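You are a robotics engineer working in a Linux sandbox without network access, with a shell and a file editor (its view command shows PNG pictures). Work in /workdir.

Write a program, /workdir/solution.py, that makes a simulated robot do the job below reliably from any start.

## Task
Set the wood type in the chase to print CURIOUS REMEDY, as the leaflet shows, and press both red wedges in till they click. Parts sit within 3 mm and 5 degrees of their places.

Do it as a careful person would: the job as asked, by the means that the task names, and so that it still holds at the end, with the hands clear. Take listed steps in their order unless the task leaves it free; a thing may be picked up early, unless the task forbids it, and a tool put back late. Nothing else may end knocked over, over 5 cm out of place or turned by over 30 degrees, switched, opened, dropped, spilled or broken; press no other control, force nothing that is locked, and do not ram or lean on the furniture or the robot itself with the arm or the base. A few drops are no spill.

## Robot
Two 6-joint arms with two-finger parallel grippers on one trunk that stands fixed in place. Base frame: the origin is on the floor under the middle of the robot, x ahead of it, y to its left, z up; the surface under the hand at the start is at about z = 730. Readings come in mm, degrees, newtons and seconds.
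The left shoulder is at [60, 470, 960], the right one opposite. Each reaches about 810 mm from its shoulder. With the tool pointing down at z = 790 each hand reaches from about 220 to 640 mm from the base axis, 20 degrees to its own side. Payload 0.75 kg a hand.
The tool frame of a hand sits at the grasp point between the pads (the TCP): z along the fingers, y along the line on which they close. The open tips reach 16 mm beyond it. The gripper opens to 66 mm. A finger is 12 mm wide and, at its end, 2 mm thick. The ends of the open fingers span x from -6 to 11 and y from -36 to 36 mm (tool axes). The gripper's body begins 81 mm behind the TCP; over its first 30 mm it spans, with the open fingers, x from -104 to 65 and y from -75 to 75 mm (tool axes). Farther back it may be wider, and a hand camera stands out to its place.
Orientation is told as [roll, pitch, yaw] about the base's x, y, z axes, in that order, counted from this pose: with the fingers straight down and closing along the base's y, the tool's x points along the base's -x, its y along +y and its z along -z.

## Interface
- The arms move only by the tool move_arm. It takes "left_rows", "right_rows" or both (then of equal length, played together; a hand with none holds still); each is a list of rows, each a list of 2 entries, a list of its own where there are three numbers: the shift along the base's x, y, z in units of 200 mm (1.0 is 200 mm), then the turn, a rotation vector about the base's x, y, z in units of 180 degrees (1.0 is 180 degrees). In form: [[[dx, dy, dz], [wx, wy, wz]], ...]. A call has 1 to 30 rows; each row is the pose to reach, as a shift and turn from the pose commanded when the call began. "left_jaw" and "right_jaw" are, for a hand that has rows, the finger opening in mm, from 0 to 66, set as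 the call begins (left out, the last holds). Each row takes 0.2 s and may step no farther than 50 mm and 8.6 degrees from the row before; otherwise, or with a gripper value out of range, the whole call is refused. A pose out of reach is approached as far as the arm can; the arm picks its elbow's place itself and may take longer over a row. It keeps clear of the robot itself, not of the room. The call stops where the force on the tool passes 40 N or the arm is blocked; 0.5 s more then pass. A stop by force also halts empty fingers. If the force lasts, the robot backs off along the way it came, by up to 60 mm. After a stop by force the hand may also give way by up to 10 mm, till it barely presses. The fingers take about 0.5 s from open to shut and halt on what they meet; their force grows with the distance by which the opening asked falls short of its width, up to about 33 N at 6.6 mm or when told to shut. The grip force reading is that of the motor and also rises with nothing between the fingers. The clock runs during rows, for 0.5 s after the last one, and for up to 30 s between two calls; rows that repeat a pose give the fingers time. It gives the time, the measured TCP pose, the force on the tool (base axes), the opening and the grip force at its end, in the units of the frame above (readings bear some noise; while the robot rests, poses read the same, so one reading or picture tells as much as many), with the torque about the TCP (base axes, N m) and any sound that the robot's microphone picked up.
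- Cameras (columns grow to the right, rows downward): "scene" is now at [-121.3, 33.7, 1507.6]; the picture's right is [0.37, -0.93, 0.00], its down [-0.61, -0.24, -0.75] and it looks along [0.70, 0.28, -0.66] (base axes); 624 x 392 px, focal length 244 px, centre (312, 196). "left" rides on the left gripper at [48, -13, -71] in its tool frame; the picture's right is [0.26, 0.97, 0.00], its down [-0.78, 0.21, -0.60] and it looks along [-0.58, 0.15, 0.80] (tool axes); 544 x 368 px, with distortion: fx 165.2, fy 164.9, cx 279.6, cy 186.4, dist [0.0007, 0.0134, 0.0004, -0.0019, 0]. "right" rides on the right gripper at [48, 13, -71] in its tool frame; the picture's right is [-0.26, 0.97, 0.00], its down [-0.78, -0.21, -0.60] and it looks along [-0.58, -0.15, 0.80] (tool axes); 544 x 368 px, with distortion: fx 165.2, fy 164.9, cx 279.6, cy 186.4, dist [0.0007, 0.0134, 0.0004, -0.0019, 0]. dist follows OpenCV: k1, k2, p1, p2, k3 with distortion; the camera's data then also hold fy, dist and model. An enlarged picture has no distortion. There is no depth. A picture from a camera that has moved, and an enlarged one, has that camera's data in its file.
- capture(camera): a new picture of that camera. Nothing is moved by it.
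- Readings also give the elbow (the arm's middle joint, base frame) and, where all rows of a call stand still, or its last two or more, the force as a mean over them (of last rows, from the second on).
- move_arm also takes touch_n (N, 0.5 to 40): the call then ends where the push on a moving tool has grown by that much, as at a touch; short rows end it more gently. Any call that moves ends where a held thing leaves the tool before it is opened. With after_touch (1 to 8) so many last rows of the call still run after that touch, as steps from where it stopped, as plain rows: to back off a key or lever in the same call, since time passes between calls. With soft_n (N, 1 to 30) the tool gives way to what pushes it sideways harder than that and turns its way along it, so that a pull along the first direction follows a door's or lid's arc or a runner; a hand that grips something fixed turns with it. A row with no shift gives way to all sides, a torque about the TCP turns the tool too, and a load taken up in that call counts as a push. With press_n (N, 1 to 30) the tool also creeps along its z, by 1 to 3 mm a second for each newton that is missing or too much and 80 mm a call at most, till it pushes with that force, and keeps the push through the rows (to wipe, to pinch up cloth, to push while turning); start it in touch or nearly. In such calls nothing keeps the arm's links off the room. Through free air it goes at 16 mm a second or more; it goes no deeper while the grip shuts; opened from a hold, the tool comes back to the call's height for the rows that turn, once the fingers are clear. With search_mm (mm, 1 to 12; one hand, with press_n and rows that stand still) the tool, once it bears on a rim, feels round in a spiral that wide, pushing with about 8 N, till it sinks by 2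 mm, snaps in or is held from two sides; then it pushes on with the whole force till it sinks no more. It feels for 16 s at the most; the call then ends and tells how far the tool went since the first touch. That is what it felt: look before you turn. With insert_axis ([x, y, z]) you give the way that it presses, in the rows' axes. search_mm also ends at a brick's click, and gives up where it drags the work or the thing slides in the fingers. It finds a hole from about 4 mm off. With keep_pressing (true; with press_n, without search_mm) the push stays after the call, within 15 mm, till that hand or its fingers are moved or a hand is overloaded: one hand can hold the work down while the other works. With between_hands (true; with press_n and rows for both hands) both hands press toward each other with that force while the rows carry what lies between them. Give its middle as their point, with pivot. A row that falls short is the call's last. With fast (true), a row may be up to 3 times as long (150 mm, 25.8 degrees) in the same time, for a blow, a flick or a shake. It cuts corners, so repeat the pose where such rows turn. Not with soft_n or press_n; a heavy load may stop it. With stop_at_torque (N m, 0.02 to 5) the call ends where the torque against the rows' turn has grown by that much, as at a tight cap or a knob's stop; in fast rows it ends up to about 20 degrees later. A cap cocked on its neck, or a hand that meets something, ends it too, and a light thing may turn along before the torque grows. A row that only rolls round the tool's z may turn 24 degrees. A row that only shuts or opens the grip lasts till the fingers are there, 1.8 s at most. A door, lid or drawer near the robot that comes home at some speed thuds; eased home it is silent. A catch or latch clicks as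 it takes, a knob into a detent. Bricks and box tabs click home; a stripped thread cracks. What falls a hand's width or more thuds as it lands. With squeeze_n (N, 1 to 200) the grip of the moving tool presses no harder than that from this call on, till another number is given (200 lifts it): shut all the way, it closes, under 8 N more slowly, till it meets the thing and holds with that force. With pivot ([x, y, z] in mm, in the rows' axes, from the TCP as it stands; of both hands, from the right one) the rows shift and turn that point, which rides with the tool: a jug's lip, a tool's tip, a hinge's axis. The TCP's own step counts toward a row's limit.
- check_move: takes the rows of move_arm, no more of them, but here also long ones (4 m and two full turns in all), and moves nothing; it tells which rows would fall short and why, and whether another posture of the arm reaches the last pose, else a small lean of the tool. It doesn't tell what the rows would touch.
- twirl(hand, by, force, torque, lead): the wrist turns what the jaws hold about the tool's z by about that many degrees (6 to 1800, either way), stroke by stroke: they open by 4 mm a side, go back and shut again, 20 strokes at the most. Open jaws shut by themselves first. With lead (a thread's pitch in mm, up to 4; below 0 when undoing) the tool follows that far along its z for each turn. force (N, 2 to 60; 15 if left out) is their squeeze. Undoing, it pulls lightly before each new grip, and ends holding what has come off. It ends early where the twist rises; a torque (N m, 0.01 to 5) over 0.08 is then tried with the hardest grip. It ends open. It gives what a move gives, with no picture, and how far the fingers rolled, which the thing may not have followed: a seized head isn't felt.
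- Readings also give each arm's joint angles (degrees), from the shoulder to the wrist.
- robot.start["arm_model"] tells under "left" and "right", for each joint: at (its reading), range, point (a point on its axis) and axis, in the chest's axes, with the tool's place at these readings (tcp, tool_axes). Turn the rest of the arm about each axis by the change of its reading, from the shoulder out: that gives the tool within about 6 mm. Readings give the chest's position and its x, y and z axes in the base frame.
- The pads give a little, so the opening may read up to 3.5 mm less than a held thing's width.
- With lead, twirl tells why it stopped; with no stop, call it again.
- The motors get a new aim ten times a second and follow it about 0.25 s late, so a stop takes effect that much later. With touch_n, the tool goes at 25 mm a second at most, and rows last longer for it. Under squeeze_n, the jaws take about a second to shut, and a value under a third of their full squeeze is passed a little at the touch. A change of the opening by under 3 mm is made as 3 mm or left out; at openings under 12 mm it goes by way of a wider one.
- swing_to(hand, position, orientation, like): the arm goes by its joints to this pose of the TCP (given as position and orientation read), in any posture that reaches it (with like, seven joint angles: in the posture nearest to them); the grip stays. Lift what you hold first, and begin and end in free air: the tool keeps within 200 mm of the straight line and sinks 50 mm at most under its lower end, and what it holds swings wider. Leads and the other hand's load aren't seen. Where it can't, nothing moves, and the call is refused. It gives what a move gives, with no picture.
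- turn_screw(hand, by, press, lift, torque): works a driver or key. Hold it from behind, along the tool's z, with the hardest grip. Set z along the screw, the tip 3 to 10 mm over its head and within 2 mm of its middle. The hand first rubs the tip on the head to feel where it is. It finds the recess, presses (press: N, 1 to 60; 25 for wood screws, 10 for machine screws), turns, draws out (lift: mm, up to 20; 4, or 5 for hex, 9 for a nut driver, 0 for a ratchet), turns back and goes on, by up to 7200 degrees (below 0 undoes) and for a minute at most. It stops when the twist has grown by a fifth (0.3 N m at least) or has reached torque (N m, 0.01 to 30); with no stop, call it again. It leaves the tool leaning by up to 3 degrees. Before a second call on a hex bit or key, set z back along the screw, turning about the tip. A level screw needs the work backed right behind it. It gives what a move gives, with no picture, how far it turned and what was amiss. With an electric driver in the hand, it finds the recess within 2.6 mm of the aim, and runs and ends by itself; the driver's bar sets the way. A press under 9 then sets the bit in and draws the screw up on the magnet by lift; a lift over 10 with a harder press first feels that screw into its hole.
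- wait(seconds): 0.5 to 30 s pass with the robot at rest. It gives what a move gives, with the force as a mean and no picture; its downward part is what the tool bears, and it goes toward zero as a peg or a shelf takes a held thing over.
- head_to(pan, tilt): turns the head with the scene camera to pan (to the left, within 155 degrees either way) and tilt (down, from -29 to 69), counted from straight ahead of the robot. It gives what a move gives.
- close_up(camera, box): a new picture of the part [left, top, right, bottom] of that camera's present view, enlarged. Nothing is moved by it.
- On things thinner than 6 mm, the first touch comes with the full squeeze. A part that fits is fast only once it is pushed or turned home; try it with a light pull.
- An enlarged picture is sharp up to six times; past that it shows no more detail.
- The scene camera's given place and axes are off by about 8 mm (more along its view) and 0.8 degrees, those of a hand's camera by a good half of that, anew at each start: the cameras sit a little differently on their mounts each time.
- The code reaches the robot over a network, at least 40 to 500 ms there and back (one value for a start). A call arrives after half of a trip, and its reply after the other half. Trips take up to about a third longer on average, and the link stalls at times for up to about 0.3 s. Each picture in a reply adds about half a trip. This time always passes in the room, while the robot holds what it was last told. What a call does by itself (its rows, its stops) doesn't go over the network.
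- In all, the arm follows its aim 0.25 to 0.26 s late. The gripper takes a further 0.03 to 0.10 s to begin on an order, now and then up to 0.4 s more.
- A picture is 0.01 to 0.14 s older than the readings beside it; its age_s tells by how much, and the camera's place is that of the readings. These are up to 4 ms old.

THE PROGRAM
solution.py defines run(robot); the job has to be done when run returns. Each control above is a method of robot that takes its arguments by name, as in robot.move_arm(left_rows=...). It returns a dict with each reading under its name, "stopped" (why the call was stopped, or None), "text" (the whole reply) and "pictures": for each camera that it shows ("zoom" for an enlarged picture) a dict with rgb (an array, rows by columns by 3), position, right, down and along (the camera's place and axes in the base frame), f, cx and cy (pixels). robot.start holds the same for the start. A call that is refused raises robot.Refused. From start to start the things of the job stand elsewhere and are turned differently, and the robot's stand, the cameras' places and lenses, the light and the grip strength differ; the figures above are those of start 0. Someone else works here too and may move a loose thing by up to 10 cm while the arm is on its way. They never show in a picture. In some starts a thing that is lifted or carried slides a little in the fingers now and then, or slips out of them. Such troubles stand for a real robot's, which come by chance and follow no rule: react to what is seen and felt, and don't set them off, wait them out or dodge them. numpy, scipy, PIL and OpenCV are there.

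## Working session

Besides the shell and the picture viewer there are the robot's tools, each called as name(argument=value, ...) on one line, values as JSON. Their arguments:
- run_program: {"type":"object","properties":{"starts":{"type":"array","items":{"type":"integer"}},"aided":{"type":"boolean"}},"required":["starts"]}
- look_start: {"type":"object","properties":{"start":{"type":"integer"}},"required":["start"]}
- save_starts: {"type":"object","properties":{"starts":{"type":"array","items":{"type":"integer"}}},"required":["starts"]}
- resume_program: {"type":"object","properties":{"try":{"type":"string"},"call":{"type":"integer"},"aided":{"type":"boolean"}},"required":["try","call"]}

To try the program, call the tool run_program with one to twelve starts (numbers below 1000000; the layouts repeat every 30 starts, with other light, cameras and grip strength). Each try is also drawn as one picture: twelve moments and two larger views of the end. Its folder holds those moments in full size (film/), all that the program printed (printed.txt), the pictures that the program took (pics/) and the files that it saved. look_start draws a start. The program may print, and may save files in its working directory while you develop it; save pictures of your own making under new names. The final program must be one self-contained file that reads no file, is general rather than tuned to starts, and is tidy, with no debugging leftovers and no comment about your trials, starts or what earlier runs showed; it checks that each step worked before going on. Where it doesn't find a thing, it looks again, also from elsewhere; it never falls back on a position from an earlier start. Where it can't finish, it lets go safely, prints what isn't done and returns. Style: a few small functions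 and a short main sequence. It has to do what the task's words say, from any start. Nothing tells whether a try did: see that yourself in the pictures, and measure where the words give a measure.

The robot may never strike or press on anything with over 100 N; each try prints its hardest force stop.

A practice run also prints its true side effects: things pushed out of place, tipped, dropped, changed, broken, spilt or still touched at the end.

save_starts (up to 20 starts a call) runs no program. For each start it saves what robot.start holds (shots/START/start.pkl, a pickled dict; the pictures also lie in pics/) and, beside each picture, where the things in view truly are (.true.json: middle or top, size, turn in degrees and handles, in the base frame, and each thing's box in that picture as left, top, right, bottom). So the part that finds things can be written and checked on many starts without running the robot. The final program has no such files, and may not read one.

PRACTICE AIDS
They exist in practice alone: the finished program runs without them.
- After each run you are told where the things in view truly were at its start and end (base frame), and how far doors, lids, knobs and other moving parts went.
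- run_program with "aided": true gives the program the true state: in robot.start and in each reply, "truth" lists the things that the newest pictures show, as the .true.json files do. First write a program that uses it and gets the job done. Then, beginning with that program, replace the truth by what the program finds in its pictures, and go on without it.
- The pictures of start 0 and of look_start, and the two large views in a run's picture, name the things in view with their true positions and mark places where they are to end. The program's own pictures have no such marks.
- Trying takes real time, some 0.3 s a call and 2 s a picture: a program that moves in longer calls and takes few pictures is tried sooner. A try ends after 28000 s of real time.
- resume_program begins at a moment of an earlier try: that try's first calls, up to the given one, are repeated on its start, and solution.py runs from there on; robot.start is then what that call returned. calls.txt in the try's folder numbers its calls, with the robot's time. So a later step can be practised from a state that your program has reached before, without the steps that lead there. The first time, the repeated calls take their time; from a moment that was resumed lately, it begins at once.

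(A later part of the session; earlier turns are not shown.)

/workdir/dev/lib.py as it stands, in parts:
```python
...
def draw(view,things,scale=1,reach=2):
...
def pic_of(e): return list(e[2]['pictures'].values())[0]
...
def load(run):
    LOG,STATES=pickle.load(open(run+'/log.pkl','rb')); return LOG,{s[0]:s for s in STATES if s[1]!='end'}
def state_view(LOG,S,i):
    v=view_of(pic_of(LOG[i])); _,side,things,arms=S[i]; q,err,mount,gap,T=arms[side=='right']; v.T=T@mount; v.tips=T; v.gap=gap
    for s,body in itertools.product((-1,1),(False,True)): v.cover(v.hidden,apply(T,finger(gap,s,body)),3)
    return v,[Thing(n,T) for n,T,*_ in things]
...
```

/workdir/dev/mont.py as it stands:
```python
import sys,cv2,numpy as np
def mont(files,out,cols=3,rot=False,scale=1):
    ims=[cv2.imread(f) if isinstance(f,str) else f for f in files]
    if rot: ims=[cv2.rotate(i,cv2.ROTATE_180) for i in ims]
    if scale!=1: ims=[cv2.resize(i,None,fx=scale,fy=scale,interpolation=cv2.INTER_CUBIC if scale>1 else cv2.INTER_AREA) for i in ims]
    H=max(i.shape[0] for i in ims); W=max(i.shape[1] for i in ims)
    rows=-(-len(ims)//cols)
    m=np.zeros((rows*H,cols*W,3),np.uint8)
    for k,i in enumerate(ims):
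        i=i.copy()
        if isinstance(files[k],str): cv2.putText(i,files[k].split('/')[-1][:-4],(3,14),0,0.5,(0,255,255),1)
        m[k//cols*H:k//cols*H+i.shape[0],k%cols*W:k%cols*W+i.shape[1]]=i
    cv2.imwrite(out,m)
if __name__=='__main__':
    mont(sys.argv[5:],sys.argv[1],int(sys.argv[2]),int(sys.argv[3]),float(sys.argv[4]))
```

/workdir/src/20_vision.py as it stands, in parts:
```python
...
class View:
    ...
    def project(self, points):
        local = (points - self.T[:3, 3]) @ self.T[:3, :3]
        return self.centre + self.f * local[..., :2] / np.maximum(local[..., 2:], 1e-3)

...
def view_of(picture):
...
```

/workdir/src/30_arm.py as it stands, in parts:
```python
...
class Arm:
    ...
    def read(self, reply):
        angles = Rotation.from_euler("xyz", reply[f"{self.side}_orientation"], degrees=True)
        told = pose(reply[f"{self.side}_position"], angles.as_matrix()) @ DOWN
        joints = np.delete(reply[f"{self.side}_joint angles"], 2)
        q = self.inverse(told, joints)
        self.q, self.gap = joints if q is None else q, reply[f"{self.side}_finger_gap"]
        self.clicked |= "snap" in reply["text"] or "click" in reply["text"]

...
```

run_program(starts=[32,33,34,35,36,37,38,39,40,41,42,43])

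```text
start 32: the program ran to its end; ended at 936 s after 371 calls; force stops 0; side effects: none; picture: runs/023_start32/film.png
truly, at the start (base frame, mm): spacing bar middle [625.0, 195.0, 747.0], turned -89.0 degrees; star type block middle [606.0, 365.0, 753.0], turned 85.0 degrees; letter c block middle [528.0, 15.0, 753.0], turned -88.0 degrees; letter u block middle [450.0, 15.0, 753.0], turned -92.0 degrees; letter r block middle [528.0, -51.0, 753.0], turned -83.0 degrees; letter i block middle [606.0, 431.0, 753.0], turned -94.0 degrees; letter o block middle [528.0, 497.0, 753.0], turned -97.0 degrees; letter u block middle [450.0, 365.0, 753.0], turned -92.0 degrees; letter s block middle [450.0, -51.0, 753.0], turned 97.0 degrees; letter r block middle [528.0, 431.0, 753.0], turned -84.0 degrees; letter e block middle [450.0, 431.0, 753.0], turned 85.0 degrees; letter m block middle [606.0, 15.0, 753.0], turned -91.0 degrees; letter e block middle [528.0, -117.0, 753.0], turned -83.0 degrees; letter d block middle [450.0, 497.0, 753.0], turned 96.0 degrees; letter y block middle [450.0, -117.0, 753.0], turned -88.0 degrees; cog type block middle [528.0, 365.0, 753.0], turned -88.0 degrees
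truly, at the end (base frame, mm): spacing bar middle [496.0, 189.0, 753.0], turned -90.0 degrees; star type block middle [524.0, 96.0, 759.0], turned 90.0 degrees; letter c block middle [524.0, 119.0, 759.0], turned -90.0 degrees; letter u block middle [524.0, 145.0, 759.0], turned -90.0 degrees; letter r block middle [467.0, 99.0, 759.0], turned -90.0 degrees; letter i block middle [524.0, 191.0, 759.0], turned -90.0 degrees; letter o block middle [524.0, 211.0, 759.0], turned -90.0 degrees; letter u block middle [524.0, 237.0, 759.0], turned -90.0 degrees; letter s block middle [524.0, 263.0, 759.0], turned -89.0 degrees; letter r block middle [524.0, 171.0, 759.0], turned -90.0 degrees; letter e block middle [467.0, 124.0, 759.0], turned -90.0 degrees; letter m block middle [467.0, 152.0, 759.0], turned -90.0 degrees; letter e block middle [467.0, 180.0, 759.0], turned -90.0 degrees; letter d block middle [467.0, 205.0, 759.0], turned -90.0 degrees; letter y block middle [467.0, 231.0, 759.0], turned -90.0 degrees; cog type block middle [467.0, 260.0, 759.0], turned -90.0 degrees
Both rows are set and both wedges have clicked.

start 33: the program ran to its end; ended at 926 s after 327 calls; force stops 0; side effects: none; picture: runs/023_start33/film.png
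truly, at the start (base frame, mm): spacing bar middle [625.0, 195.0, 747.0], turned -89.0 degrees; star type block middle [606.0, 365.0, 753.0], turned 85.0 degrees; letter c block middle [528.0, 15.0, 753.0], turned -88.0 degrees; letter u block middle [450.0, 15.0, 753.0], turned -92.0 degrees; letter r block middle [528.0, -51.0, 753.0], turned -83.0 degrees; letter i block middle [606.0, 431.0, 753.0], turned -94.0 degrees; letter o block middle [528.0, 497.0, 753.0], turned -97.0 degrees; letter u block middle [450.0, 365.0, 753.0], turned -92.0 degrees; letter s block middle [450.0, -51.0, 753.0], turned 97.0 degrees; letter r block middle [528.0, 431.0, 753.0], turned -84.0 degrees; letter e block middle [450.0, 431.0, 753.0], turned 85.0 degrees; letter m block middle [606.0, 15.0, 753.0], turned -91.0 degrees; letter e block middle [528.0, -117.0, 753.0], turned -83.0 degrees; letter d block middle [450.0, 497.0, 753.0], turned 96.0 degrees; letter y block middle [450.0, -117.0, 753.0], turned -88.0 degrees; cog type block middle [528.0, 365.0, 753.0], turned -88.0 degrees
truly, at the end (base frame, mm): spacing bar middle [496.0, 189.0, 753.0], turned -90.0 degrees; star type block middle [524.0, 96.0, 759.0], turned 90.0 degrees; letter c block middle [524.0, 119.0, 759.0], turned -90.0 degrees; letter u block middle [524.0, 145.0, 759.0], turned -90.0 degrees; letter r block middle [467.0, 99.0, 759.0], turned -90.0 degrees; letter i block middle [524.0, 191.0, 759.0], turned -90.0 degrees; letter o block middle [524.0, 211.0, 759.0], turned -90.0 degrees; letter u block middle [524.0, 237.0, 759.0], turned -90.0 degrees; letter s block middle [524.0, 263.0, 759.0], turned -90.0 degrees; letter r block middle [524.0, 171.0, 759.0], turned -90.0 degrees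; letter e block middle [467.0, 124.0, 759.0], turned -90.0 degrees; letter m block middle [467.0, 152.0, 759.0], turned -90.0 degrees; letter e block middle [467.0, 180.0, 759.0], turned -90.0 degrees; letter d block middle [467.0, 205.0, 759.0], turned -90.0 degrees; letter y block middle [467.0, 231.0, 759.0], turned -90.0 degrees; cog type block middle [467.0, 260.0, 759.0], turned -90.0 degrees
Both rows are set and both wedges have clicked.

start 34: the program ran to its end; ended at 899 s after 372 calls; force stops 0; side effects: none; picture: runs/023_start34/film.png
truly, at the start (base frame, mm): spacing bar middle [625.0, 195.0, 747.0], turned -89.0 degrees; star type block middle [606.0, 365.0, 753.0], turned 85.0 degrees; letter c block middle [528.0, 15.0, 753.0], turned -88.0 degrees; letter u block middle [450.0, 15.0, 753.0], turned -92.0 degrees; letter r block middle [528.0, -51.0, 753.0], turned -83.0 degrees; letter i block middle [606.0, 431.0, 753.0], turned -94.0 degrees; letter o block middle [528.0, 497.0, 753.0], turned -97.0 degrees; letter u block middle [450.0, 365.0, 753.0], turned -92.0 degrees; letter s block middle [450.0, -51.0, 753.0], turned 97.0 degrees; letter r block middle [528.0, 431.0, 753.0], turned -84.0 degrees; letter e block middle [450.0, 431.0, 753.0], turned 85.0 degrees; letter m block middle [606.0, 15.0, 753.0], turned -91.0 degrees; letter e block middle [528.0, -117.0, 753.0], turned -83.0 degrees; letter d block middle [450.0, 497.0, 753.0], turned 96.0 degrees; letter y block middle [450.0, -117.0, 753.0], turned -88.0 degrees; cog type block middle [528.0, 365.0, 753.0], turned -88.0 degrees
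truly, at the end (base frame, mm): spacing bar middle [461.0, 186.0, 762.0], turned -71.0 degrees; star type block middle [525.0, 95.0, 759.0], turned 90.0 degrees; letter c block middle [525.0, 118.0, 759.0], turned -90.0 degrees; letter u block middle [524.0, 144.0, 759.0], turned -90.0 degrees; letter r block middle [471.0, 26.0, 753.0], turned -89.0 degrees; letter i block middle [525.0, 190.0, 759.0], turned -90.0 degrees; letter o block middle [525.0, 210.0, 759.0], turned -90.0 degrees; letter u block middle [525.0, 236.0, 759.0], turned -90.0 degrees; letter s block middle [523.0, 262.0, 759.0], turned -90.0 degrees; letter r block middle [523.0, 170.0, 759.0], turned -90.0 degrees; letter e block middle [450.0, 430.0, 753.0], turned 85.0 degrees; letter m block middle [607.0, 15.0, 753.0], turned -91.0 degrees; letter e block middle [529.0, -118.0, 753.0], turned -83.0 degrees; letter d block middle [450.0, 496.0, 753.0], turned 96.0 degrees; letter y block middle [451.0, -118.0, 753.0], turned -88.0 degrees; cog type block middle [529.0, 364.0, 753.0], turned -88.0 degrees
Not finished: the R does not go down into the chase. Not set: cog, wedge, M, D, E, R, Y, wedge, E.

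start 35: the program ran to its end; ended at 816 s after 326 calls; force stops 0; side effects: none; picture: runs/023_start35/film.png
truly, at the start (base frame, mm): spacing bar middle [625.0, 195.0, 747.0], turned -89.0 degrees; star type block middle [606.0, 365.0, 753.0], turned 85.0 degrees; letter c block middle [528.0, 15.0, 753.0], turned -88.0 degrees; letter u block middle [450.0, 15.0, 753.0], turned -92.0 degrees; letter r block middle [528.0, -51.0, 753.0], turned -83.0 degrees; letter i block middle [606.0, 431.0, 753.0], turned -94.0 degrees; letter o block middle [528.0, 497.0, 753.0], turned -97.0 degrees; letter u block middle [450.0, 365.0, 753.0], turned -92.0 degrees; letter s block middle [450.0, -51.0, 753.0], turned 97.0 degrees; letter r block middle [528.0, 431.0, 753.0], turned -84.0 degrees; letter e block middle [450.0, 431.0, 753.0], turned 85.0 degrees; letter m block middle [606.0, 15.0, 753.0], turned -91.0 degrees; letter e block middle [528.0, -117.0, 753.0], turned -83.0 degrees; letter d block middle [450.0, 497.0, 753.0], turned 96.0 degrees; letter y block middle [450.0, -117.0, 753.0], turned -88.0 degrees; cog type block middle [528.0, 365.0, 753.0], turned -88.0 degrees
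truly, at the end (base frame, mm): spacing bar middle [496.0, 189.0, 753.0], turned -90.0 degrees; star type block middle [524.0, 96.0, 759.0], turned 90.0 degrees; letter c block middle [524.0, 119.0, 759.0], turned -90.0 degrees; letter u block middle [524.0, 145.0, 759.0], turned -90.0 degrees; letter r block middle [467.0, 99.0, 759.0], turned -90.0 degrees; letter i block middle [524.0, 191.0, 759.0], turned -90.0 degrees; letter o block middle [524.0, 211.0, 759.0], turned -90.0 degrees; letter u block middle [524.0, 237.0, 759.0], turned -90.0 degrees; letter s block middle [524.0, 263.0, 759.0], turned -90.0 degrees; letter r block middle [524.0, 171.0, 759.0], turned -90.0 degrees; letter e block middle [467.0, 124.0, 759.0], turned -90.0 degrees; letter m block middle [467.0, 152.0, 759.0], turned -90.0 degrees; letter e block middle [467.0, 180.0, 759.0], turned -90.0 degrees; letter d block middle [467.0, 205.0, 759.0], turned -90.0 degrees; letter y block middle [467.0, 231.0, 759.0], turned -90.0 degrees; cog type block middle [467.0, 260.0, 759.0], turned -90.0 degrees
Both rows are set and both wedges have clicked.

start 36: the program ran to its end; ended at 831 s after 339 calls; force stops 1, the hardest at 40 N; side effects: none; picture: runs/023_start36/film.png
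truly, at the start (base frame, mm): spacing bar middle [625.0, 195.0, 747.0], turned -89.0 degrees; star type block middle [606.0, 365.0, 753.0], turned 85.0 degrees; letter c block middle [528.0, 15.0, 753.0], turned -88.0 degrees; letter u block middle [450.0, 15.0, 753.0], turned -92.0 degrees; letter r block middle [528.0, -51.0, 753.0], turned -83.0 degrees; letter i block middle [606.0, 431.0, 753.0], turned -94.0 degrees; letter o block middle [528.0, 497.0, 753.0], turned -97.0 degrees; letter u block middle [450.0, 365.0, 753.0], turned -92.0 degrees; letter s block middle [450.0, -51.0, 753.0], turned 97.0 degrees; letter r block middle [528.0, 431.0, 753.0], turned -84.0 degrees; letter e block middle [450.0, 431.0, 753.0], turned 85.0 degrees; letter m block middle [606.0, 15.0, 753.0], turned -91.0 degrees; letter e block middle [528.0, -117.0, 753.0], turned -83.0 degrees; letter d block middle [450.0, 497.0, 753.0], turned 96.0 degrees; letter y block middle [450.0, -117.0, 753.0], turned -88.0 degrees; cog type block middle [528.0, 365.0, 753.0], turned -88.0 degrees
truly, at the end (base frame, mm): spacing bar middle [496.0, 189.0, 753.0], turned -90.0 degrees; star type block middle [524.0, 96.0, 759.0], turned 90.0 degrees; letter c block middle [524.0, 119.0, 759.0], turned -90.0 degrees; letter u block middle [524.0, 145.0, 759.0], turned -90.0 degrees; letter r block middle [467.0, 98.0, 759.0], turned -90.0 degrees; letter i block middle [524.0, 191.0, 759.0], turned -90.0 degrees; letter o block middle [524.0, 211.0, 759.0], turned -90.0 degrees; letter u block middle [524.0, 237.0, 759.0], turned -90.0 degrees; letter s block middle [524.0, 263.0, 759.0], turned -90.0 degrees; letter r block middle [524.0, 171.0, 759.0], turned -90.0 degrees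; letter e block middle [468.0, 123.0, 759.0], turned -90.0 degrees; letter m block middle [467.0, 151.0, 759.0], turned -90.0 degrees; letter e block middle [467.0, 179.0, 759.0], turned -90.0 degrees; letter d block middle [467.0, 204.0, 759.0], turned -90.0 degrees; letter y block middle [467.0, 230.0, 759.0], turned -90.0 degrees; cog type block middle [467.0, 259.0, 759.0], turned -90.0 degrees
Both rows are set and both wedges have clicked.

start 37: the program ran to its end; ended at 823 s after 318 calls; force stops 0; side effects: none; picture: runs/023_start37/film.png
truly, at the start (base frame, mm): spacing bar middle [625.0, 195.0, 747.0], turned -89.0 degrees; star type block middle [606.0, 365.0, 753.0], turned 85.0 degrees; letter c block middle [528.0, 15.0, 753.0], turned -88.0 degrees; letter u block middle [450.0, 15.0, 753.0], turned -92.0 degrees; letter r block middle [528.0, -51.0, 753.0], turned -83.0 degrees; letter i block middle [606.0, 431.0, 753.0], turned -94.0 degrees; letter o block middle [528.0, 497.0, 753.0], turned -97.0 degrees; letter u block middle [450.0, 365.0, 753.0], turned -92.0 degrees; letter s block middle [450.0, -51.0, 753.0], turned 97.0 degrees; letter r block middle [528.0, 431.0, 753.0], turned -84.0 degrees; letter e block middle [450.0, 431.0, 753.0], turned 85.0 degrees; letter m block middle [606.0, 15.0, 753.0], turned -91.0 degrees; letter e block middle [528.0, -117.0, 753.0], turned -83.0 degrees; letter d block middle [450.0, 497.0, 753.0], turned 96.0 degrees; letter y block middle [450.0, -117.0, 753.0], turned -88.0 degrees; cog type block middle [528.0, 365.0, 753.0], turned -88.0 degrees
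truly, at the end (base frame, mm): spacing bar middle [495.0, 190.0, 753.0], turned -90.0 degrees; star type block middle [524.0, 96.0, 759.0], turned 90.0 degrees; letter c block middle [523.0, 119.0, 759.0], turned -90.0 degrees; letter u block middle [524.0, 145.0, 759.0], turned -90.0 degrees; letter r block middle [466.0, 99.0, 759.0], turned -90.0 degrees; letter i block middle [524.0, 191.0, 759.0], turned -90.0 degrees; letter o block middle [523.0, 211.0, 759.0], turned -90.0 degrees; letter u block middle [523.0, 237.0, 759.0], turned -90.0 degrees; letter s block middle [523.0, 264.0, 759.0], turned -90.0 degrees; letter r block middle [523.0, 171.0, 759.0], turned -90.0 degrees; letter e block middle [466.0, 124.0, 759.0], turned -90.0 degrees; letter m block middle [466.0, 152.0, 759.0], turned -90.0 degrees; letter e block middle [466.0, 180.0, 759.0], turned -90.0 degrees; letter d block middle [466.0, 205.0, 759.0], turned -90.0 degrees; letter y block middle [466.0, 231.0, 759.0], turned -90.0 degrees; cog type block middle [466.0, 260.0, 759.0], turned -90.0 degrees
Both rows are set and both wedges have clicked.

start 38: the program ran to its end; ended at 782 s after 317 calls; force stops 0; side effects: none; picture: runs/023_start38/film.png
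truly, at the start (base frame, mm): spacing bar middle [625.0, 195.0, 747.0], turned -89.0 degrees; star type block middle [606.0, 365.0, 753.0], turned 85.0 degrees; letter c block middle [528.0, 15.0, 753.0], turned -88.0 degrees; letter u block middle [450.0, 15.0, 753.0], turned -92.0 degrees; letter r block middle [528.0, -51.0, 753.0], turned -83.0 degrees; letter i block middle [606.0, 431.0, 753.0], turned -94.0 degrees; letter o block middle [528.0, 497.0, 753.0], turned -97.0 degrees; letter u block middle [450.0, 365.0, 753.0], turned -92.0 degrees; letter s block middle [450.0, -51.0, 753.0], turned 97.0 degrees; letter r block middle [528.0, 431.0, 753.0], turned -84.0 degrees; letter e block middle [450.0, 431.0, 753.0], turned 85.0 degrees; letter m block middle [606.0, 15.0, 753.0], turned -91.0 degrees; letter e block middle [528.0, -117.0, 753.0], turned -83.0 degrees; letter d block middle [450.0, 497.0, 753.0], turned 96.0 degrees; letter y block middle [450.0, -117.0, 753.0], turned -88.0 degrees; cog type block middle [528.0, 365.0, 753.0], turned -88.0 degrees
truly, at the end (base frame, mm): spacing bar middle [496.0, 190.0, 753.0], turned -90.0 degrees; star type block middle [524.0, 96.0, 759.0], turned 90.0 degrees; letter c block middle [524.0, 119.0, 759.0], turned -90.0 degrees; letter u block middle [524.0, 145.0, 759.0], turned -90.0 degrees; letter r block middle [467.0, 99.0, 759.0], turned -90.0 degrees; letter i block middle [524.0, 191.0, 759.0], turned -90.0 degrees; letter o block middle [524.0, 211.0, 759.0], turned -90.0 degrees; letter u block middle [524.0, 237.0, 759.0], turned -90.0 degrees; letter s block middle [524.0, 263.0, 759.0], turned -90.0 degrees; letter r block middle [524.0, 171.0, 759.0], turned -90.0 degrees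; letter e block middle [467.0, 124.0, 759.0], turned -90.0 degrees; letter m block middle [467.0, 152.0, 759.0], turned -90.0 degrees; letter e block middle [467.0, 180.0, 759.0], turned -90.0 degrees; letter d block middle [467.0, 205.0, 759.0], turned -90.0 degrees; letter y block middle [467.0, 231.0, 759.0], turned -90.0 degrees; cog type block middle [467.0, 260.0, 759.0], turned -90.0 degrees
Both rows are set and both wedges have clicked.

start 39: the program ran to its end; ended at 868 s after 344 calls; force stops 0; side effects: none; picture: runs/023_start39/film.png
truly, at the start (base frame, mm): spacing bar middle [625.0, 195.0, 747.0], turned -89.0 degrees; star type block middle [606.0, 365.0, 753.0], turned 85.0 degrees; letter c block middle [528.0, 15.0, 753.0], turned -88.0 degrees; letter u block middle [450.0, 15.0, 753.0], turned -92.0 degrees; letter r block middle [528.0, -51.0, 753.0], turned -83.0 degrees; letter i block middle [606.0, 431.0, 753.0], turned -94.0 degrees; letter o block middle [528.0, 497.0, 753.0], turned -97.0 degrees; letter u block middle [450.0, 365.0, 753.0], turned -92.0 degrees; letter s block middle [450.0, -51.0, 753.0], turned 97.0 degrees; letter r block middle [528.0, 431.0, 753.0], turned -84.0 degrees; letter e block middle [450.0, 431.0, 753.0], turned 85.0 degrees; letter m block middle [606.0, 15.0, 753.0], turned -91.0 degrees; letter e block middle [528.0, -117.0, 753.0], turned -83.0 degrees; letter d block middle [450.0, 497.0, 753.0], turned 96.0 degrees; letter y block middle [450.0, -117.0, 753.0], turned -88.0 degrees; cog type block middle [528.0, 365.0, 753.0], turned -88.0 degrees
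truly, at the end (base frame, mm): spacing bar middle [495.0, 189.0, 753.0], turned -90.0 degrees; star type block middle [524.0, 96.0, 759.0], turned -90.0 degrees; letter c block middle [524.0, 119.0, 759.0], turned -90.0 degrees; letter u block middle [524.0, 145.0, 759.0], turned -90.0 degrees; letter r block middle [467.0, 99.0, 759.0], turned -90.0 degrees; letter i block middle [524.0, 191.0, 759.0], turned -90.0 degrees; letter o block middle [524.0, 211.0, 759.0], turned -90.0 degrees; letter u block middle [523.0, 237.0, 759.0], turned -90.0 degrees; letter s block middle [523.0, 263.0, 759.0], turned -90.0 degrees; letter r block middle [524.0, 171.0, 759.0], turned -90.0 degrees; letter e block middle [467.0, 124.0, 759.0], turned -90.0 degrees; letter m block middle [466.0, 152.0, 759.0], turned -90.0 degrees; letter e block middle [466.0, 180.0, 759.0], turned -90.0 degrees; letter d block middle [466.0, 205.0, 759.0], turned -90.0 degrees; letter y block middle [466.0, 231.0, 759.0], turned -90.0 degrees; cog type block middle [466.0, 260.0, 759.0], turned -90.0 degrees
Both rows are set and both wedges have clicked.

start 40: the program ran to its end; ended at 962 s after 329 calls; force stops 0; side effects: none; picture: runs/023_start40/film.png
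truly, at the start (base frame, mm): spacing bar middle [625.0, 195.0, 747.0], turned -89.0 degrees; star type block middle [606.0, 365.0, 753.0], turned 85.0 degrees; letter c block middle [528.0, 15.0, 753.0], turned -88.0 degrees; letter u block middle [450.0, 15.0, 753.0], turned -92.0 degrees; letter r block middle [528.0, -51.0, 753.0], turned -83.0 degrees; letter i block middle [606.0, 431.0, 753.0], turned -94.0 degrees; letter o block middle [528.0, 497.0, 753.0], turned -97.0 degrees; letter u block middle [450.0, 365.0, 753.0], turned -92.0 degrees; letter s block middle [450.0, -51.0, 753.0], turned 97.0 degrees; letter r block middle [528.0, 431.0, 753.0], turned -84.0 degrees; letter e block middle [450.0, 431.0, 753.0], turned 85.0 degrees; letter m block middle [606.0, 15.0, 753.0], turned -91.0 degrees; letter e block middle [528.0, -117.0, 753.0], turned -83.0 degrees; letter d block middle [450.0, 497.0, 753.0], turned 96.0 degrees; letter y block middle [450.0, -117.0, 753.0], turned -88.0 degrees; cog type block middle [528.0, 365.0, 753.0], turned -88.0 degrees
truly, at the end (base frame, mm): spacing bar middle [496.0, 189.0, 753.0], turned -90.0 degrees; star type block middle [525.0, 95.0, 759.0], turned 90.0 degrees; letter c block middle [525.0, 118.0, 759.0], turned -90.0 degrees; letter u block middle [525.0, 144.0, 759.0], turned -90.0 degrees; letter r block middle [468.0, 98.0, 759.0], turned -90.0 degrees; letter i block middle [525.0, 190.0, 759.0], turned -90.0 degrees; letter o block middle [525.0, 210.0, 759.0], turned -90.0 degrees; letter u block middle [524.0, 237.0, 759.0], turned -90.0 degrees; letter s block middle [524.0, 263.0, 759.0], turned -89.0 degrees; letter r block middle [525.0, 170.0, 759.0], turned -90.0 degrees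; letter e block middle [468.0, 123.0, 759.0], turned -90.0 degrees; letter m block middle [468.0, 151.0, 759.0], turned -90.0 degrees; letter e block middle [468.0, 179.0, 759.0], turned -90.0 degrees; letter d block middle [468.0, 204.0, 759.0], turned -90.0 degrees; letter y block middle [468.0, 230.0, 759.0], turned -90.0 degrees; cog type block middle [468.0, 259.0, 759.0], turned -90.0 degrees
Both rows are set and both wedges have clicked.

start 41: the program ran to its end; ended at 1074 s after 500 calls; force stops 1, the hardest at 49 N; side effects: none; picture: runs/023_start41/film.png
truly, at the start (base frame, mm): spacing bar middle [625.0, 195.0, 747.0], turned -89.0 degrees; star type block middle [606.0, 365.0, 753.0], turned 85.0 degrees; letter c block middle [528.0, 15.0, 753.0], turned -88.0 degrees; letter u block middle [450.0, 15.0, 753.0], turned -92.0 degrees; letter r block middle [528.0, -51.0, 753.0], turned -83.0 degrees; letter i block middle [606.0, 431.0, 753.0], turned -94.0 degrees; letter o block middle [528.0, 497.0, 753.0], turned -97.0 degrees; letter u block middle [450.0, 365.0, 753.0], turned -92.0 degrees; letter s block middle [450.0, -51.0, 753.0], turned 97.0 degrees; letter r block middle [528.0, 431.0, 753.0], turned -84.0 degrees; letter e block middle [450.0, 431.0, 753.0], turned 85.0 degrees; letter m block middle [606.0, 15.0, 753.0], turned -91.0 degrees; letter e block middle [528.0, -117.0, 753.0], turned -83.0 degrees; letter d block middle [450.0, 497.0, 753.0], turned 96.0 degrees; letter y block middle [450.0, -117.0, 753.0], turned -88.0 degrees; cog type block middle [528.0, 365.0, 753.0], turned -88.0 degrees
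truly, at the end (base frame, mm): spacing bar middle [496.0, 189.0, 753.0], turned -90.0 degrees; star type block middle [524.0, 96.0, 759.0], turned 90.0 degrees; letter c block middle [524.0, 119.0, 759.0], turned -90.0 degrees; letter u block middle [524.0, 145.0, 759.0], turned -90.0 degrees; letter r block middle [467.0, 99.0, 759.0], turned -90.0 degrees; letter i block middle [524.0, 191.0, 759.0], turned -90.0 degrees; letter o block middle [524.0, 211.0, 759.0], turned -90.0 degrees; letter u block middle [523.0, 237.0, 759.0], turned -90.0 degrees; letter s block middle [523.0, 264.0, 759.0], turned -90.0 degrees; letter r block middle [524.0, 171.0, 759.0], turned -90.0 degrees; letter e block middle [467.0, 124.0, 759.0], turned -90.0 degrees; letter m block middle [467.0, 152.0, 759.0], turned -89.0 degrees; letter e block middle [467.0, 180.0, 759.0], turned -89.0 degrees; letter d block middle [467.0, 205.0, 759.0], turned -89.0 degrees; letter y block middle [467.0, 231.0, 759.0], turned -89.0 degrees; cog type block middle [466.0, 260.0, 759.0], turned -89.0 degrees
Not finished: no wedge was found within reach. Not set: wedge.

start 42: the program ran to its end; ended at 407 s after 214 calls; force stops 0; side effects: none; picture: runs/023_start42/film.png
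truly, at the start (base frame, mm): spacing bar middle [625.0, 195.0, 747.0], turned -89.0 degrees; star type block middle [606.0, 365.0, 753.0], turned 85.0 degrees; letter c block middle [528.0, 15.0, 753.0], turned -88.0 degrees; letter u block middle [450.0, 15.0, 753.0], turned -92.0 degrees; letter r block middle [528.0, -51.0, 753.0], turned -83.0 degrees; letter i block middle [606.0, 431.0, 753.0], turned -94.0 degrees; letter o block middle [528.0, 497.0, 753.0], turned -97.0 degrees; letter u block middle [450.0, 365.0, 753.0], turned -92.0 degrees; letter s block middle [450.0, -51.0, 753.0], turned 97.0 degrees; letter r block middle [528.0, 431.0, 753.0], turned -84.0 degrees; letter e block middle [450.0, 431.0, 753.0], turned 85.0 degrees; letter m block middle [606.0, 15.0, 753.0], turned -91.0 degrees; letter e block middle [528.0, -117.0, 753.0], turned -83.0 degrees; letter d block middle [450.0, 497.0, 753.0], turned 96.0 degrees; letter y block middle [450.0, -117.0, 753.0], turned -88.0 degrees; cog type block middle [528.0, 365.0, 753.0], turned -88.0 degrees
truly, at the end (base frame, mm): spacing bar middle [491.0, 182.0, 758.0], turned -90.0 degrees; star type block middle [606.0, 365.0, 753.0], turned 85.0 degrees; letter c block middle [528.0, 15.0, 753.0], turned -88.0 degrees; letter u block middle [450.0, 15.0, 753.0], turned -92.0 degrees; letter r block middle [528.0, -51.0, 753.0], turned -83.0 degrees; letter i block middle [606.0, 431.0, 753.0], turned -94.0 degrees; letter o block middle [528.0, 497.0, 753.0], turned -97.0 degrees; letter u block middle [450.0, 365.0, 753.0], turned -92.0 degrees; letter s block middle [450.0, -51.0, 753.0], turned 97.0 degrees; letter r block middle [528.0, 431.0, 753.0], turned -84.0 degrees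; letter e block middle [450.0, 431.0, 753.0], turned 85.0 degrees; letter m block middle [606.0, 15.0, 753.0], turned -91.0 degrees; letter e block middle [528.0, -117.0, 753.0], turned -83.0 degrees; letter d block middle [450.0, 497.0, 753.0], turned 96.0 degrees; letter y block middle [450.0, -117.0, 753.0], turned -88.0 degrees; cog type block middle [528.0, 365.0, 753.0], turned -88.0 degrees
Not finished: no bar was found within reach. Not set: cog, C, M, D, U, U, wedge, R, E, star, O, I, R, S, wedge, Y, E, bar.

start 43: the program ran to its end; ended at 944 s after 391 calls; force stops 0; side effects: none; picture: runs/023_start43/film.png
truly, at the start (base frame, mm): spacing bar middle [625.0, 195.0, 747.0], turned -89.0 degrees; star type block middle [606.0, 365.0, 753.0], turned 85.0 degrees; letter c block middle [528.0, 15.0, 753.0], turned -88.0 degrees; letter u block middle [450.0, 15.0, 753.0], turned -92.0 degrees; letter r block middle [528.0, -51.0, 753.0], turned -83.0 degrees; letter i block middle [606.0, 431.0, 753.0], turned -94.0 degrees; letter o block middle [528.0, 497.0, 753.0], turned -97.0 degrees; letter u block middle [450.0, 365.0, 753.0], turned -92.0 degrees; letter s block middle [450.0, -51.0, 753.0], turned 97.0 degrees; letter r block middle [528.0, 431.0, 753.0], turned -84.0 degrees; letter e block middle [450.0, 431.0, 753.0], turned 85.0 degrees; letter m block middle [606.0, 15.0, 753.0], turned -91.0 degrees; letter e block middle [528.0, -117.0, 753.0], turned -83.0 degrees; letter d block middle [450.0, 497.0, 753.0], turned 96.0 degrees; letter y block middle [450.0, -117.0, 753.0], turned -88.0 degrees; cog type block middle [528.0, 365.0, 753.0], turned -88.0 degrees
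truly, at the end (base frame, mm): spacing bar middle [495.0, 190.0, 753.0], turned -90.0 degrees; star type block middle [524.0, 96.0, 759.0], turned 90.0 degrees; letter c block middle [524.0, 119.0, 759.0], turned -90.0 degrees; letter u block middle [524.0, 145.0, 759.0], turned -90.0 degrees; letter r block middle [466.0, 99.0, 759.0], turned -90.0 degrees; letter i block middle [524.0, 191.0, 759.0], turned -90.0 degrees; letter o block middle [524.0, 212.0, 759.0], turned -90.0 degrees; letter u block middle [524.0, 238.0, 759.0], turned -90.0 degrees; letter s block middle [524.0, 264.0, 759.0], turned -90.0 degrees; letter r block middle [524.0, 171.0, 759.0], turned -90.0 degrees; letter e block middle [466.0, 124.0, 759.0], turned -90.0 degrees; letter m block middle [466.0, 152.0, 759.0], turned -90.0 degrees; letter e block middle [467.0, 181.0, 759.0], turned -90.0 degrees; letter d block middle [467.0, 206.0, 759.0], turned -90.0 degrees; letter y block middle [467.0, 232.0, 759.0], turned -90.0 degrees; cog type block middle [467.0, 261.0, 759.0], turned -90.0 degrees
Both rows are set and both wedges have clicked.
```

```bash
cd /workdir; for s in 34 42; do echo == $s; awk '/LEG bar/{p=1} /LEG U/{p=0} p' runs/023_start$s/notes.txt | cut -c1-160 | head -40; done; echo == 41; awk '/LEG wedge/{p=1} p' runs/023_start41/notes.txt | cut -c1-160 | head -60
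```

```text
== 34
  29 LEG bar left 3.21 [634.1 193.9 741. ] -> [504.4 189.2 746.9] [ 0.  -0.4 -0.9]
  32 find bar 227 0.83
  33 down [ 0.7  0.6  1.1  0.7 -0.3  0.2]
  34 lifted 18.90 [ 0.   0.6  1.1  0.7 -0.   0. ]
  36 grip [-0.2  0.3  0.2  0.8  4.9 -0.2] 0.88
  38 near [  3.5  -3.3  20.5   2.1 -19.   -0.1]
  39 sunk [ -7.3  -0.    3.    3.7 -20.1  -6. ]
  40 home [-2.  -0.6  1.6  0.6 -1.  -2.5]
  42 left [-2.2  0.   1.7 -0.2 -0.6 -2.1] 0.82 True
  48 missing [] False
  48 LEG bar left 0.12 [497.2 187.1 757.1] -> [504.4 189.2 746.9] [-0.  -0.1 -1. ]
  51 find bar 191 0.61
  52 down [-0.5 -0.3 -1.1  0.   0.3 -0.3]
  53 lifted 18.90 [ 0.  -0.2 -1.1  0.   0.  -0. ]
  55 grip [-0.5 -0.   1.9 -1.7 -0.4  0. ] 0.66
  56 near [  4.8   3.3  21.2  -2.2 -19.2   0.1]
  57 sunk [ -4.3   2.    4.4  -3.2 -16.9   4.1]
  58 home [-1.7  2.2  2.6  0.2  0.1  2.1]
  60 left [-1.9 -0.3  7.9  2.1 -0.4  4.5] 0.52 True
  67 missing [] True
  67 LEG star left 1.10 [615.8 364.6 741. ] -> [532.9  95.3 746.9] [-0.  -0.2 -1. ]
  69 find star 92 0.97
  70 down [ 0.2  0.3  0.9  0.2  0.2 -0.4]
  71 lifted 34.80 [ 0.  -0.3  0.9 -0.2 -0.  -0. ]
  73 grip [-0.   0.3 -1.  -0.6  0.  -0.3] 0.80
  74 near [ 3.8  6.9 26.2  0.3 -4.5  0.1]
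  75 sunk [-0.3  8.8  0.5  0.4 -0.   0.2]
  76 home [ 0.5 -0.6  0.7 -0.8  0.3  0.7]
  78 left [ 0.3  0.1  1.2 -0.4 -0.3  0.2] 0.78 True
  78 LEG C left 2.85 [538.   13.9 741. ] -> [532.8 118.3 746.9] [ 0.  -0.5 -0.9]
  80 find C 155 0.94
  81 down [ 0.7 -0.5  0.7  0.3 -0.4 -0.6]
  82 lifted 34.80 [ 0.  -0.5  0.7  0.3 -0.  -0. ]
  84 grip [-0.2 -0.2 -0.6 -0.9  0.   0. ] 0.81
  85 near [ 6.4  7.5 28.8  0.5 -5.6  0.1]
  86 sunk [-4.   4.7  0.3  0.9 -0.  -1.6]
  87 home [-0.4 -0.8  0.3 -0.2 -0.  -0.2]
  89 left [-0.9  0.2  0.9  0.4  0.3  0.1] 0.84 True
== 42
  25 LEG bar left 2.14 [632.3 188.9 740.3] -> [502.4 185.7 746.2] [-0.  -0.3 -0.9]
  28 find bar 241 1.00
  29 down [-1.2  1.8 -1.6  0.5  0.8 -0.1]
  31 lifted 18.70 [ 0.   0.3 -0.7  0.3 -0.   0. ]
  33 grip [-0.1 -3.6  1.8  0.3  0.5  0. ] 0.87
  34 near [  2.7  -3.   20.6   1.5 -18.9   0. ]
  35 sunk [-11.9  -1.3   2.6   2.9 -16.7  -2.3]
  36 home [-4.2 -3.3  1.7  0.2  0.7 -0.9]
  38 left [-3.   0.1  1.3 -0.2 -1.6  0.5] 0.74 True
  56 missing ['bar'] False
  74 MISHAP no bar was found within reach
  91 missing ['bar']
 109 MISHAP no bar was found within reach
 126 missing ['bar']
 144 MISHAP no bar was found within reach
 161 missing ['bar']
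 179 MISHAP no bar was found within reach
 196 missing ['bar']
 214 MISHAP no bar was found within reach
 214 END no bar was found within reach
cpu 137
== 41
 281 LEG wedge left 0.76 [613.6 481.8 740.8] -> [523.1 272.7 746.7] [-0. -0. -1.]
 283 find wedge 55 0.91
 284 down [-0.5  0.8 -1.7  0.1  0.4 -0.1]
 286 lifted 34.20 [ 0.   0.3 -1.4  0.1  0.  -0. ]
 288 grip [ 0.  -0.2  0.6 -0.  -0.   0.1] 1.00
 289 near [ 5.7  1.3 28.3 -0.5 -5.2 -0.3]
 290 sunk [-0.8  0.8  0.9 -0.1  0.1 -0.5]
 291 home [ 0.1  0.2  1.  -0.4 -0.2  0.2]
 292 press 10 [-0.2  0.5 -0.5  0.1 -0.  -0.2] True
 294 left [-0.4  0.2  0.3  0.3  0.1 -0.7] 0.95 True
 294 LEG wedge right 8.84 [ 647.1 -129.   740.8] -> [460.   25.  740.8] [ 0.6  0.1 -0.8]
 299 find wedge 83 0.82
 300 down [-0.8 -0.5 -1.6 -0.   0.9 -0.3]
 302 lifted 14.90 [-0.1  0.  -0.4 -8.7 -0.  -0. ]
 305 put [-0.4 -1.8 -0.3 -0.6  0.  -0.4]
 307 stands [-0.8 -2.  -0.   0.  -0.   0.8] 0.75
 307 LEG wedge left 0.88 [459.2  23.  740.8] -> [466.4 273.3 746.7] [ 0.1 -0.1 -1. ]
 312 find wedge 57 1.00
 313 down [-1.   0.2  0.2  0.2 -0.  -0.2]
 314 lifted 34.20 [ 0.   0.9  0.2  0.2 -0.  -0. ]
 316 grip [ 0.  -0.7  0.2  1.2  0.   0.1] 0.83
 317 near [-4.9  2.  28.3 -0.2  5.2 -0.4]
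 318 sunk [ 3.4  1.5  4.6 -0.5 -1.5 -0.4]
 319 home [ 3.8  0.7  4.4 -1.  -1.3  0.8]
 320 press 10 [ 2.5  3.2 -2.2  0.2 -0.6 -0.3] False
 321 press 16 [ 1.3  3.8 -3.3  0.4 -0.1  0.2] False
 322 press 23 [-0.   4.3 -4.6  0.4 -0.1  0. ] False
 323 press 30 [-1.7  4.9 -5.5  1.   0.6 -0.7] False
 326 grip [-0.2  0.  -7.9  5.  -0.2 -1.9] 0.95
 329 near [-4.6  2.3 28.   0.3  5.3 -0.1]
 330 sunk [-0.2  3.7  2.   0.2  0.4  0.2]
 331 home [ 0.1  3.2  2.  -0.4  0.2  2.1]
 332 press 10 [0.1 3.5 1.7 0.1 0.  0.9] False
 333 press 16 [0.3 3.6 1.6 0.3 0.2 0.9] False
 334 MISHAP the left arm was stopped: stopped in row 3 (left hand): the force on the tool passed its limit at 49 N (the readings are from after the stop); the c
 338 put [-2.6  0.7 -4.   0.1  0.9  0.1]
 355 missing ['wedge']
 372 MISHAP no wedge was found within reach
 387 missing ['wedge']
 404 MISHAP no wedge was found within reach
 419 missing ['wedge']
 436 MISHAP no wedge was found within reach
 451 missing ['wedge']
 468 MISHAP no wedge was found within reach
 483 missing ['wedge']
 500 MISHAP no wedge was found within reach
 500 END no wedge was found within reach
cpu 209
```

```bash
cd /workdir && grep -H "MISHAP" runs/023_*/notes.txt | cut -c10-140 | sed 's/\/notes.txt//' ; grep -h cpu runs/023_*/notes.txt | tr '\n' ' '; for f in runs/023_*/notes.txt; do echo -n "${f:9:7} "; awk '/LEG bar/{p=1} /LEG star/{p=0} p' $f | grep 'grip\|sunk\|home' | head -3 | cut -c5-60 | tr '\n' ' '; echo; done
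```

```text
start32:  97 MISHAP the I is not where it was
start32: 180 MISHAP the left arm was stopped: stopped in row 6 (left hand): the held thing left the tool; the commanded p
start33: 249 MISHAP the left hand's picture does not fit
start34: 210 MISHAP the R does not go down into the chase
start34: 249 MISHAP the R does not go down into the chase
start34: 288 MISHAP the R does not go down into the chase
start34: 328 MISHAP the R does not go down into the chase
start34: 367 MISHAP the R does not go down into the chase
start35: 299 MISHAP the right arm cannot reach [440.  25. 750.]
start36:  35 MISHAP the left arm was stopped: stopped in row 1 (left hand): the force on the tool passed its limit at 40 
start36:  46 MISHAP the star is not where it was
start39:  48 MISHAP the star is not where it was
start40: 267 MISHAP the cog is not where it was
start41:  89 MISHAP the I is not where it was
start41: 334 MISHAP the left arm was stopped: stopped in row 3 (left hand): the force on the tool passed its limit at 49 
start41: 372 MISHAP no wedge was found within reach
start41: 404 MISHAP no wedge was found within reach
start41: 436 MISHAP no wedge was found within reach
start41: 468 MISHAP no wedge was found within reach
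start41: 500 MISHAP no wedge was found within reach
start42:  74 MISHAP no bar was found within reach
start42: 109 MISHAP no bar was found within reach
start42: 144 MISHAP no bar was found within reach
start42: 179 MISHAP no bar was found within reach
start42: 214 MISHAP no bar was found within reach
start43: 364 MISHAP the wedge does not go down into the chase
cpu 245 cpu 180 cpu 294 cpu 196 cpu 196 cpu 226 cpu 220 cpu 248 cpu 225 cpu 209 cpu 137 cpu 275 start32  grip [ 0.3 -0.5  0.3 -0.   0.2 -0.4] 0.52  sunk [ -0.8   2.5   5.7   3.  -19.3  -0.7]  home [-0.2  2.2 -0.6  0.7 -0.8 -0.6] 
start33  grip [-0.2  0.1 -0.3 -0.2 -0.2  0.3] 0.54  sunk [ -1.    1.1   5.3   3.  -19.5  -1.7]  home [-0.2  0.7 -1.4  0.9 -0.6 -0.4] 
start34  grip [-0.2  0.3  0.2  0.8  4.9 -0.2] 0.88  sunk [ -7.3  -0.    3.    3.7 -20.1  -6. ]  home [-2.  -0.6  1.6  0.6 -1.  -2.5] 
start35  grip [-0.2 -0.   0.1 -0.   1.3  0.2] 0.94  sunk [ -0.2   2.    6.1   3.  -18.8  -0.3]  home [-0.   1.8 -1.1  0.8 -0.4 -0.3] 
start36  grip [-0.1  0.2  0.4  0.1  0.9 -0.5] 0.67  sunk [ -1.    2.1   6.3   2.8 -19.2  -0.9]  home [-0.4  1.8 -0.3  0.7 -0.8 -0.4] 
start37  grip [-0.3 -1.   0.6  0.6  5.  -0.1] 0.86  sunk [ -0.4   3.8   5.3   3.3 -19.3  -1.4]  home [-0.1  3.4 -1.4  0.9 -0.8 -0.9] 
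start38  grip [ 0.1 -0.5 -0.4  0.2  0.2  0.2] 0.45  sunk [ -1.7   2.    5.5   3.  -19.3  -1.6]  home [-0.8  1.  -0.2  0.6  0.2 -1. ] 
start39  grip [ 0.1  0.2  0.7  0.6 -0.1  0.2] 0.53  sunk [ -1.2   1.8   5.8   2.5 -19.5  -1.2]  home [-0.8  1.8 -0.4  0.7  0.2 -0.2] 
start40  grip [ 0.1  0.5 -0.1  0.6  0.   0. ] 0.48  sunk [ -1.3   0.9   5.8   3.1 -18.9  -0.8]  home [-0.9  0.6 -0.1  0.6  0.2 -0.6] 
start41  grip [-0.1  0.1 -0.7 -0.  -0.   0.3] 0.93  sunk [ -1.8   2.    5.5   3.  -18.8  -1.4]  home [-1.1  1.6 -0.8  0.5  0.2 -0.9] 
start42  grip [-0.1 -3.6  1.8  0.3  0.5  0. ] 0.87  sunk [-11.9  -1.3   2.6   2.9 -16.7  -2.3]  home [-4.2 -3.3  1.7  0.2  0.7 -0.9] 
start43  grip [-0.1 -0.5  0.1  0.4  1.3  0.2] 0.87  sunk [ -0.8   1.8   6.2   3.1 -18.5  -0.2]  home [-0.9  1.7 -0.6  0.6 -0.2 -0.3] 
```

```bash
cd /workdir && cat > /tmp/t8.py <<'EOF'
exec(open('/workdir/dev/lib.py').read())
ims=[]
for s,idx,h in ((34,(32,36,42),(46,65)),(42,(28,33,38),(43,))):
    LOG,S=load('runs/023_start%d'%s)
    for i in idx:
        v,things=state_view(LOG,S,i); ims.append(draw(v,things))
    for i in h:
        while not (LOG[i][0]=='close_up' and LOG[i][1]['camera']=='scene'): i+=1
        j=[k for k in range(i-3,i+5) if LOG[k][0]=='close_up' and LOG[k][1]['camera']=='scene']
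        k=min(j,key=lambda k:norm(view_of(pic_of(LOG[k])).project(np.array([495,190,750.]))-(312,196)))
        ims.append(cv2.resize(pic_of(LOG[k])['rgb'][...,::-1],ims[0].shape[1::-1]))
mont(ims,'/tmp/m.png',3)
EOF
python3 /tmp/t8.py
```

```text
(no output)
```

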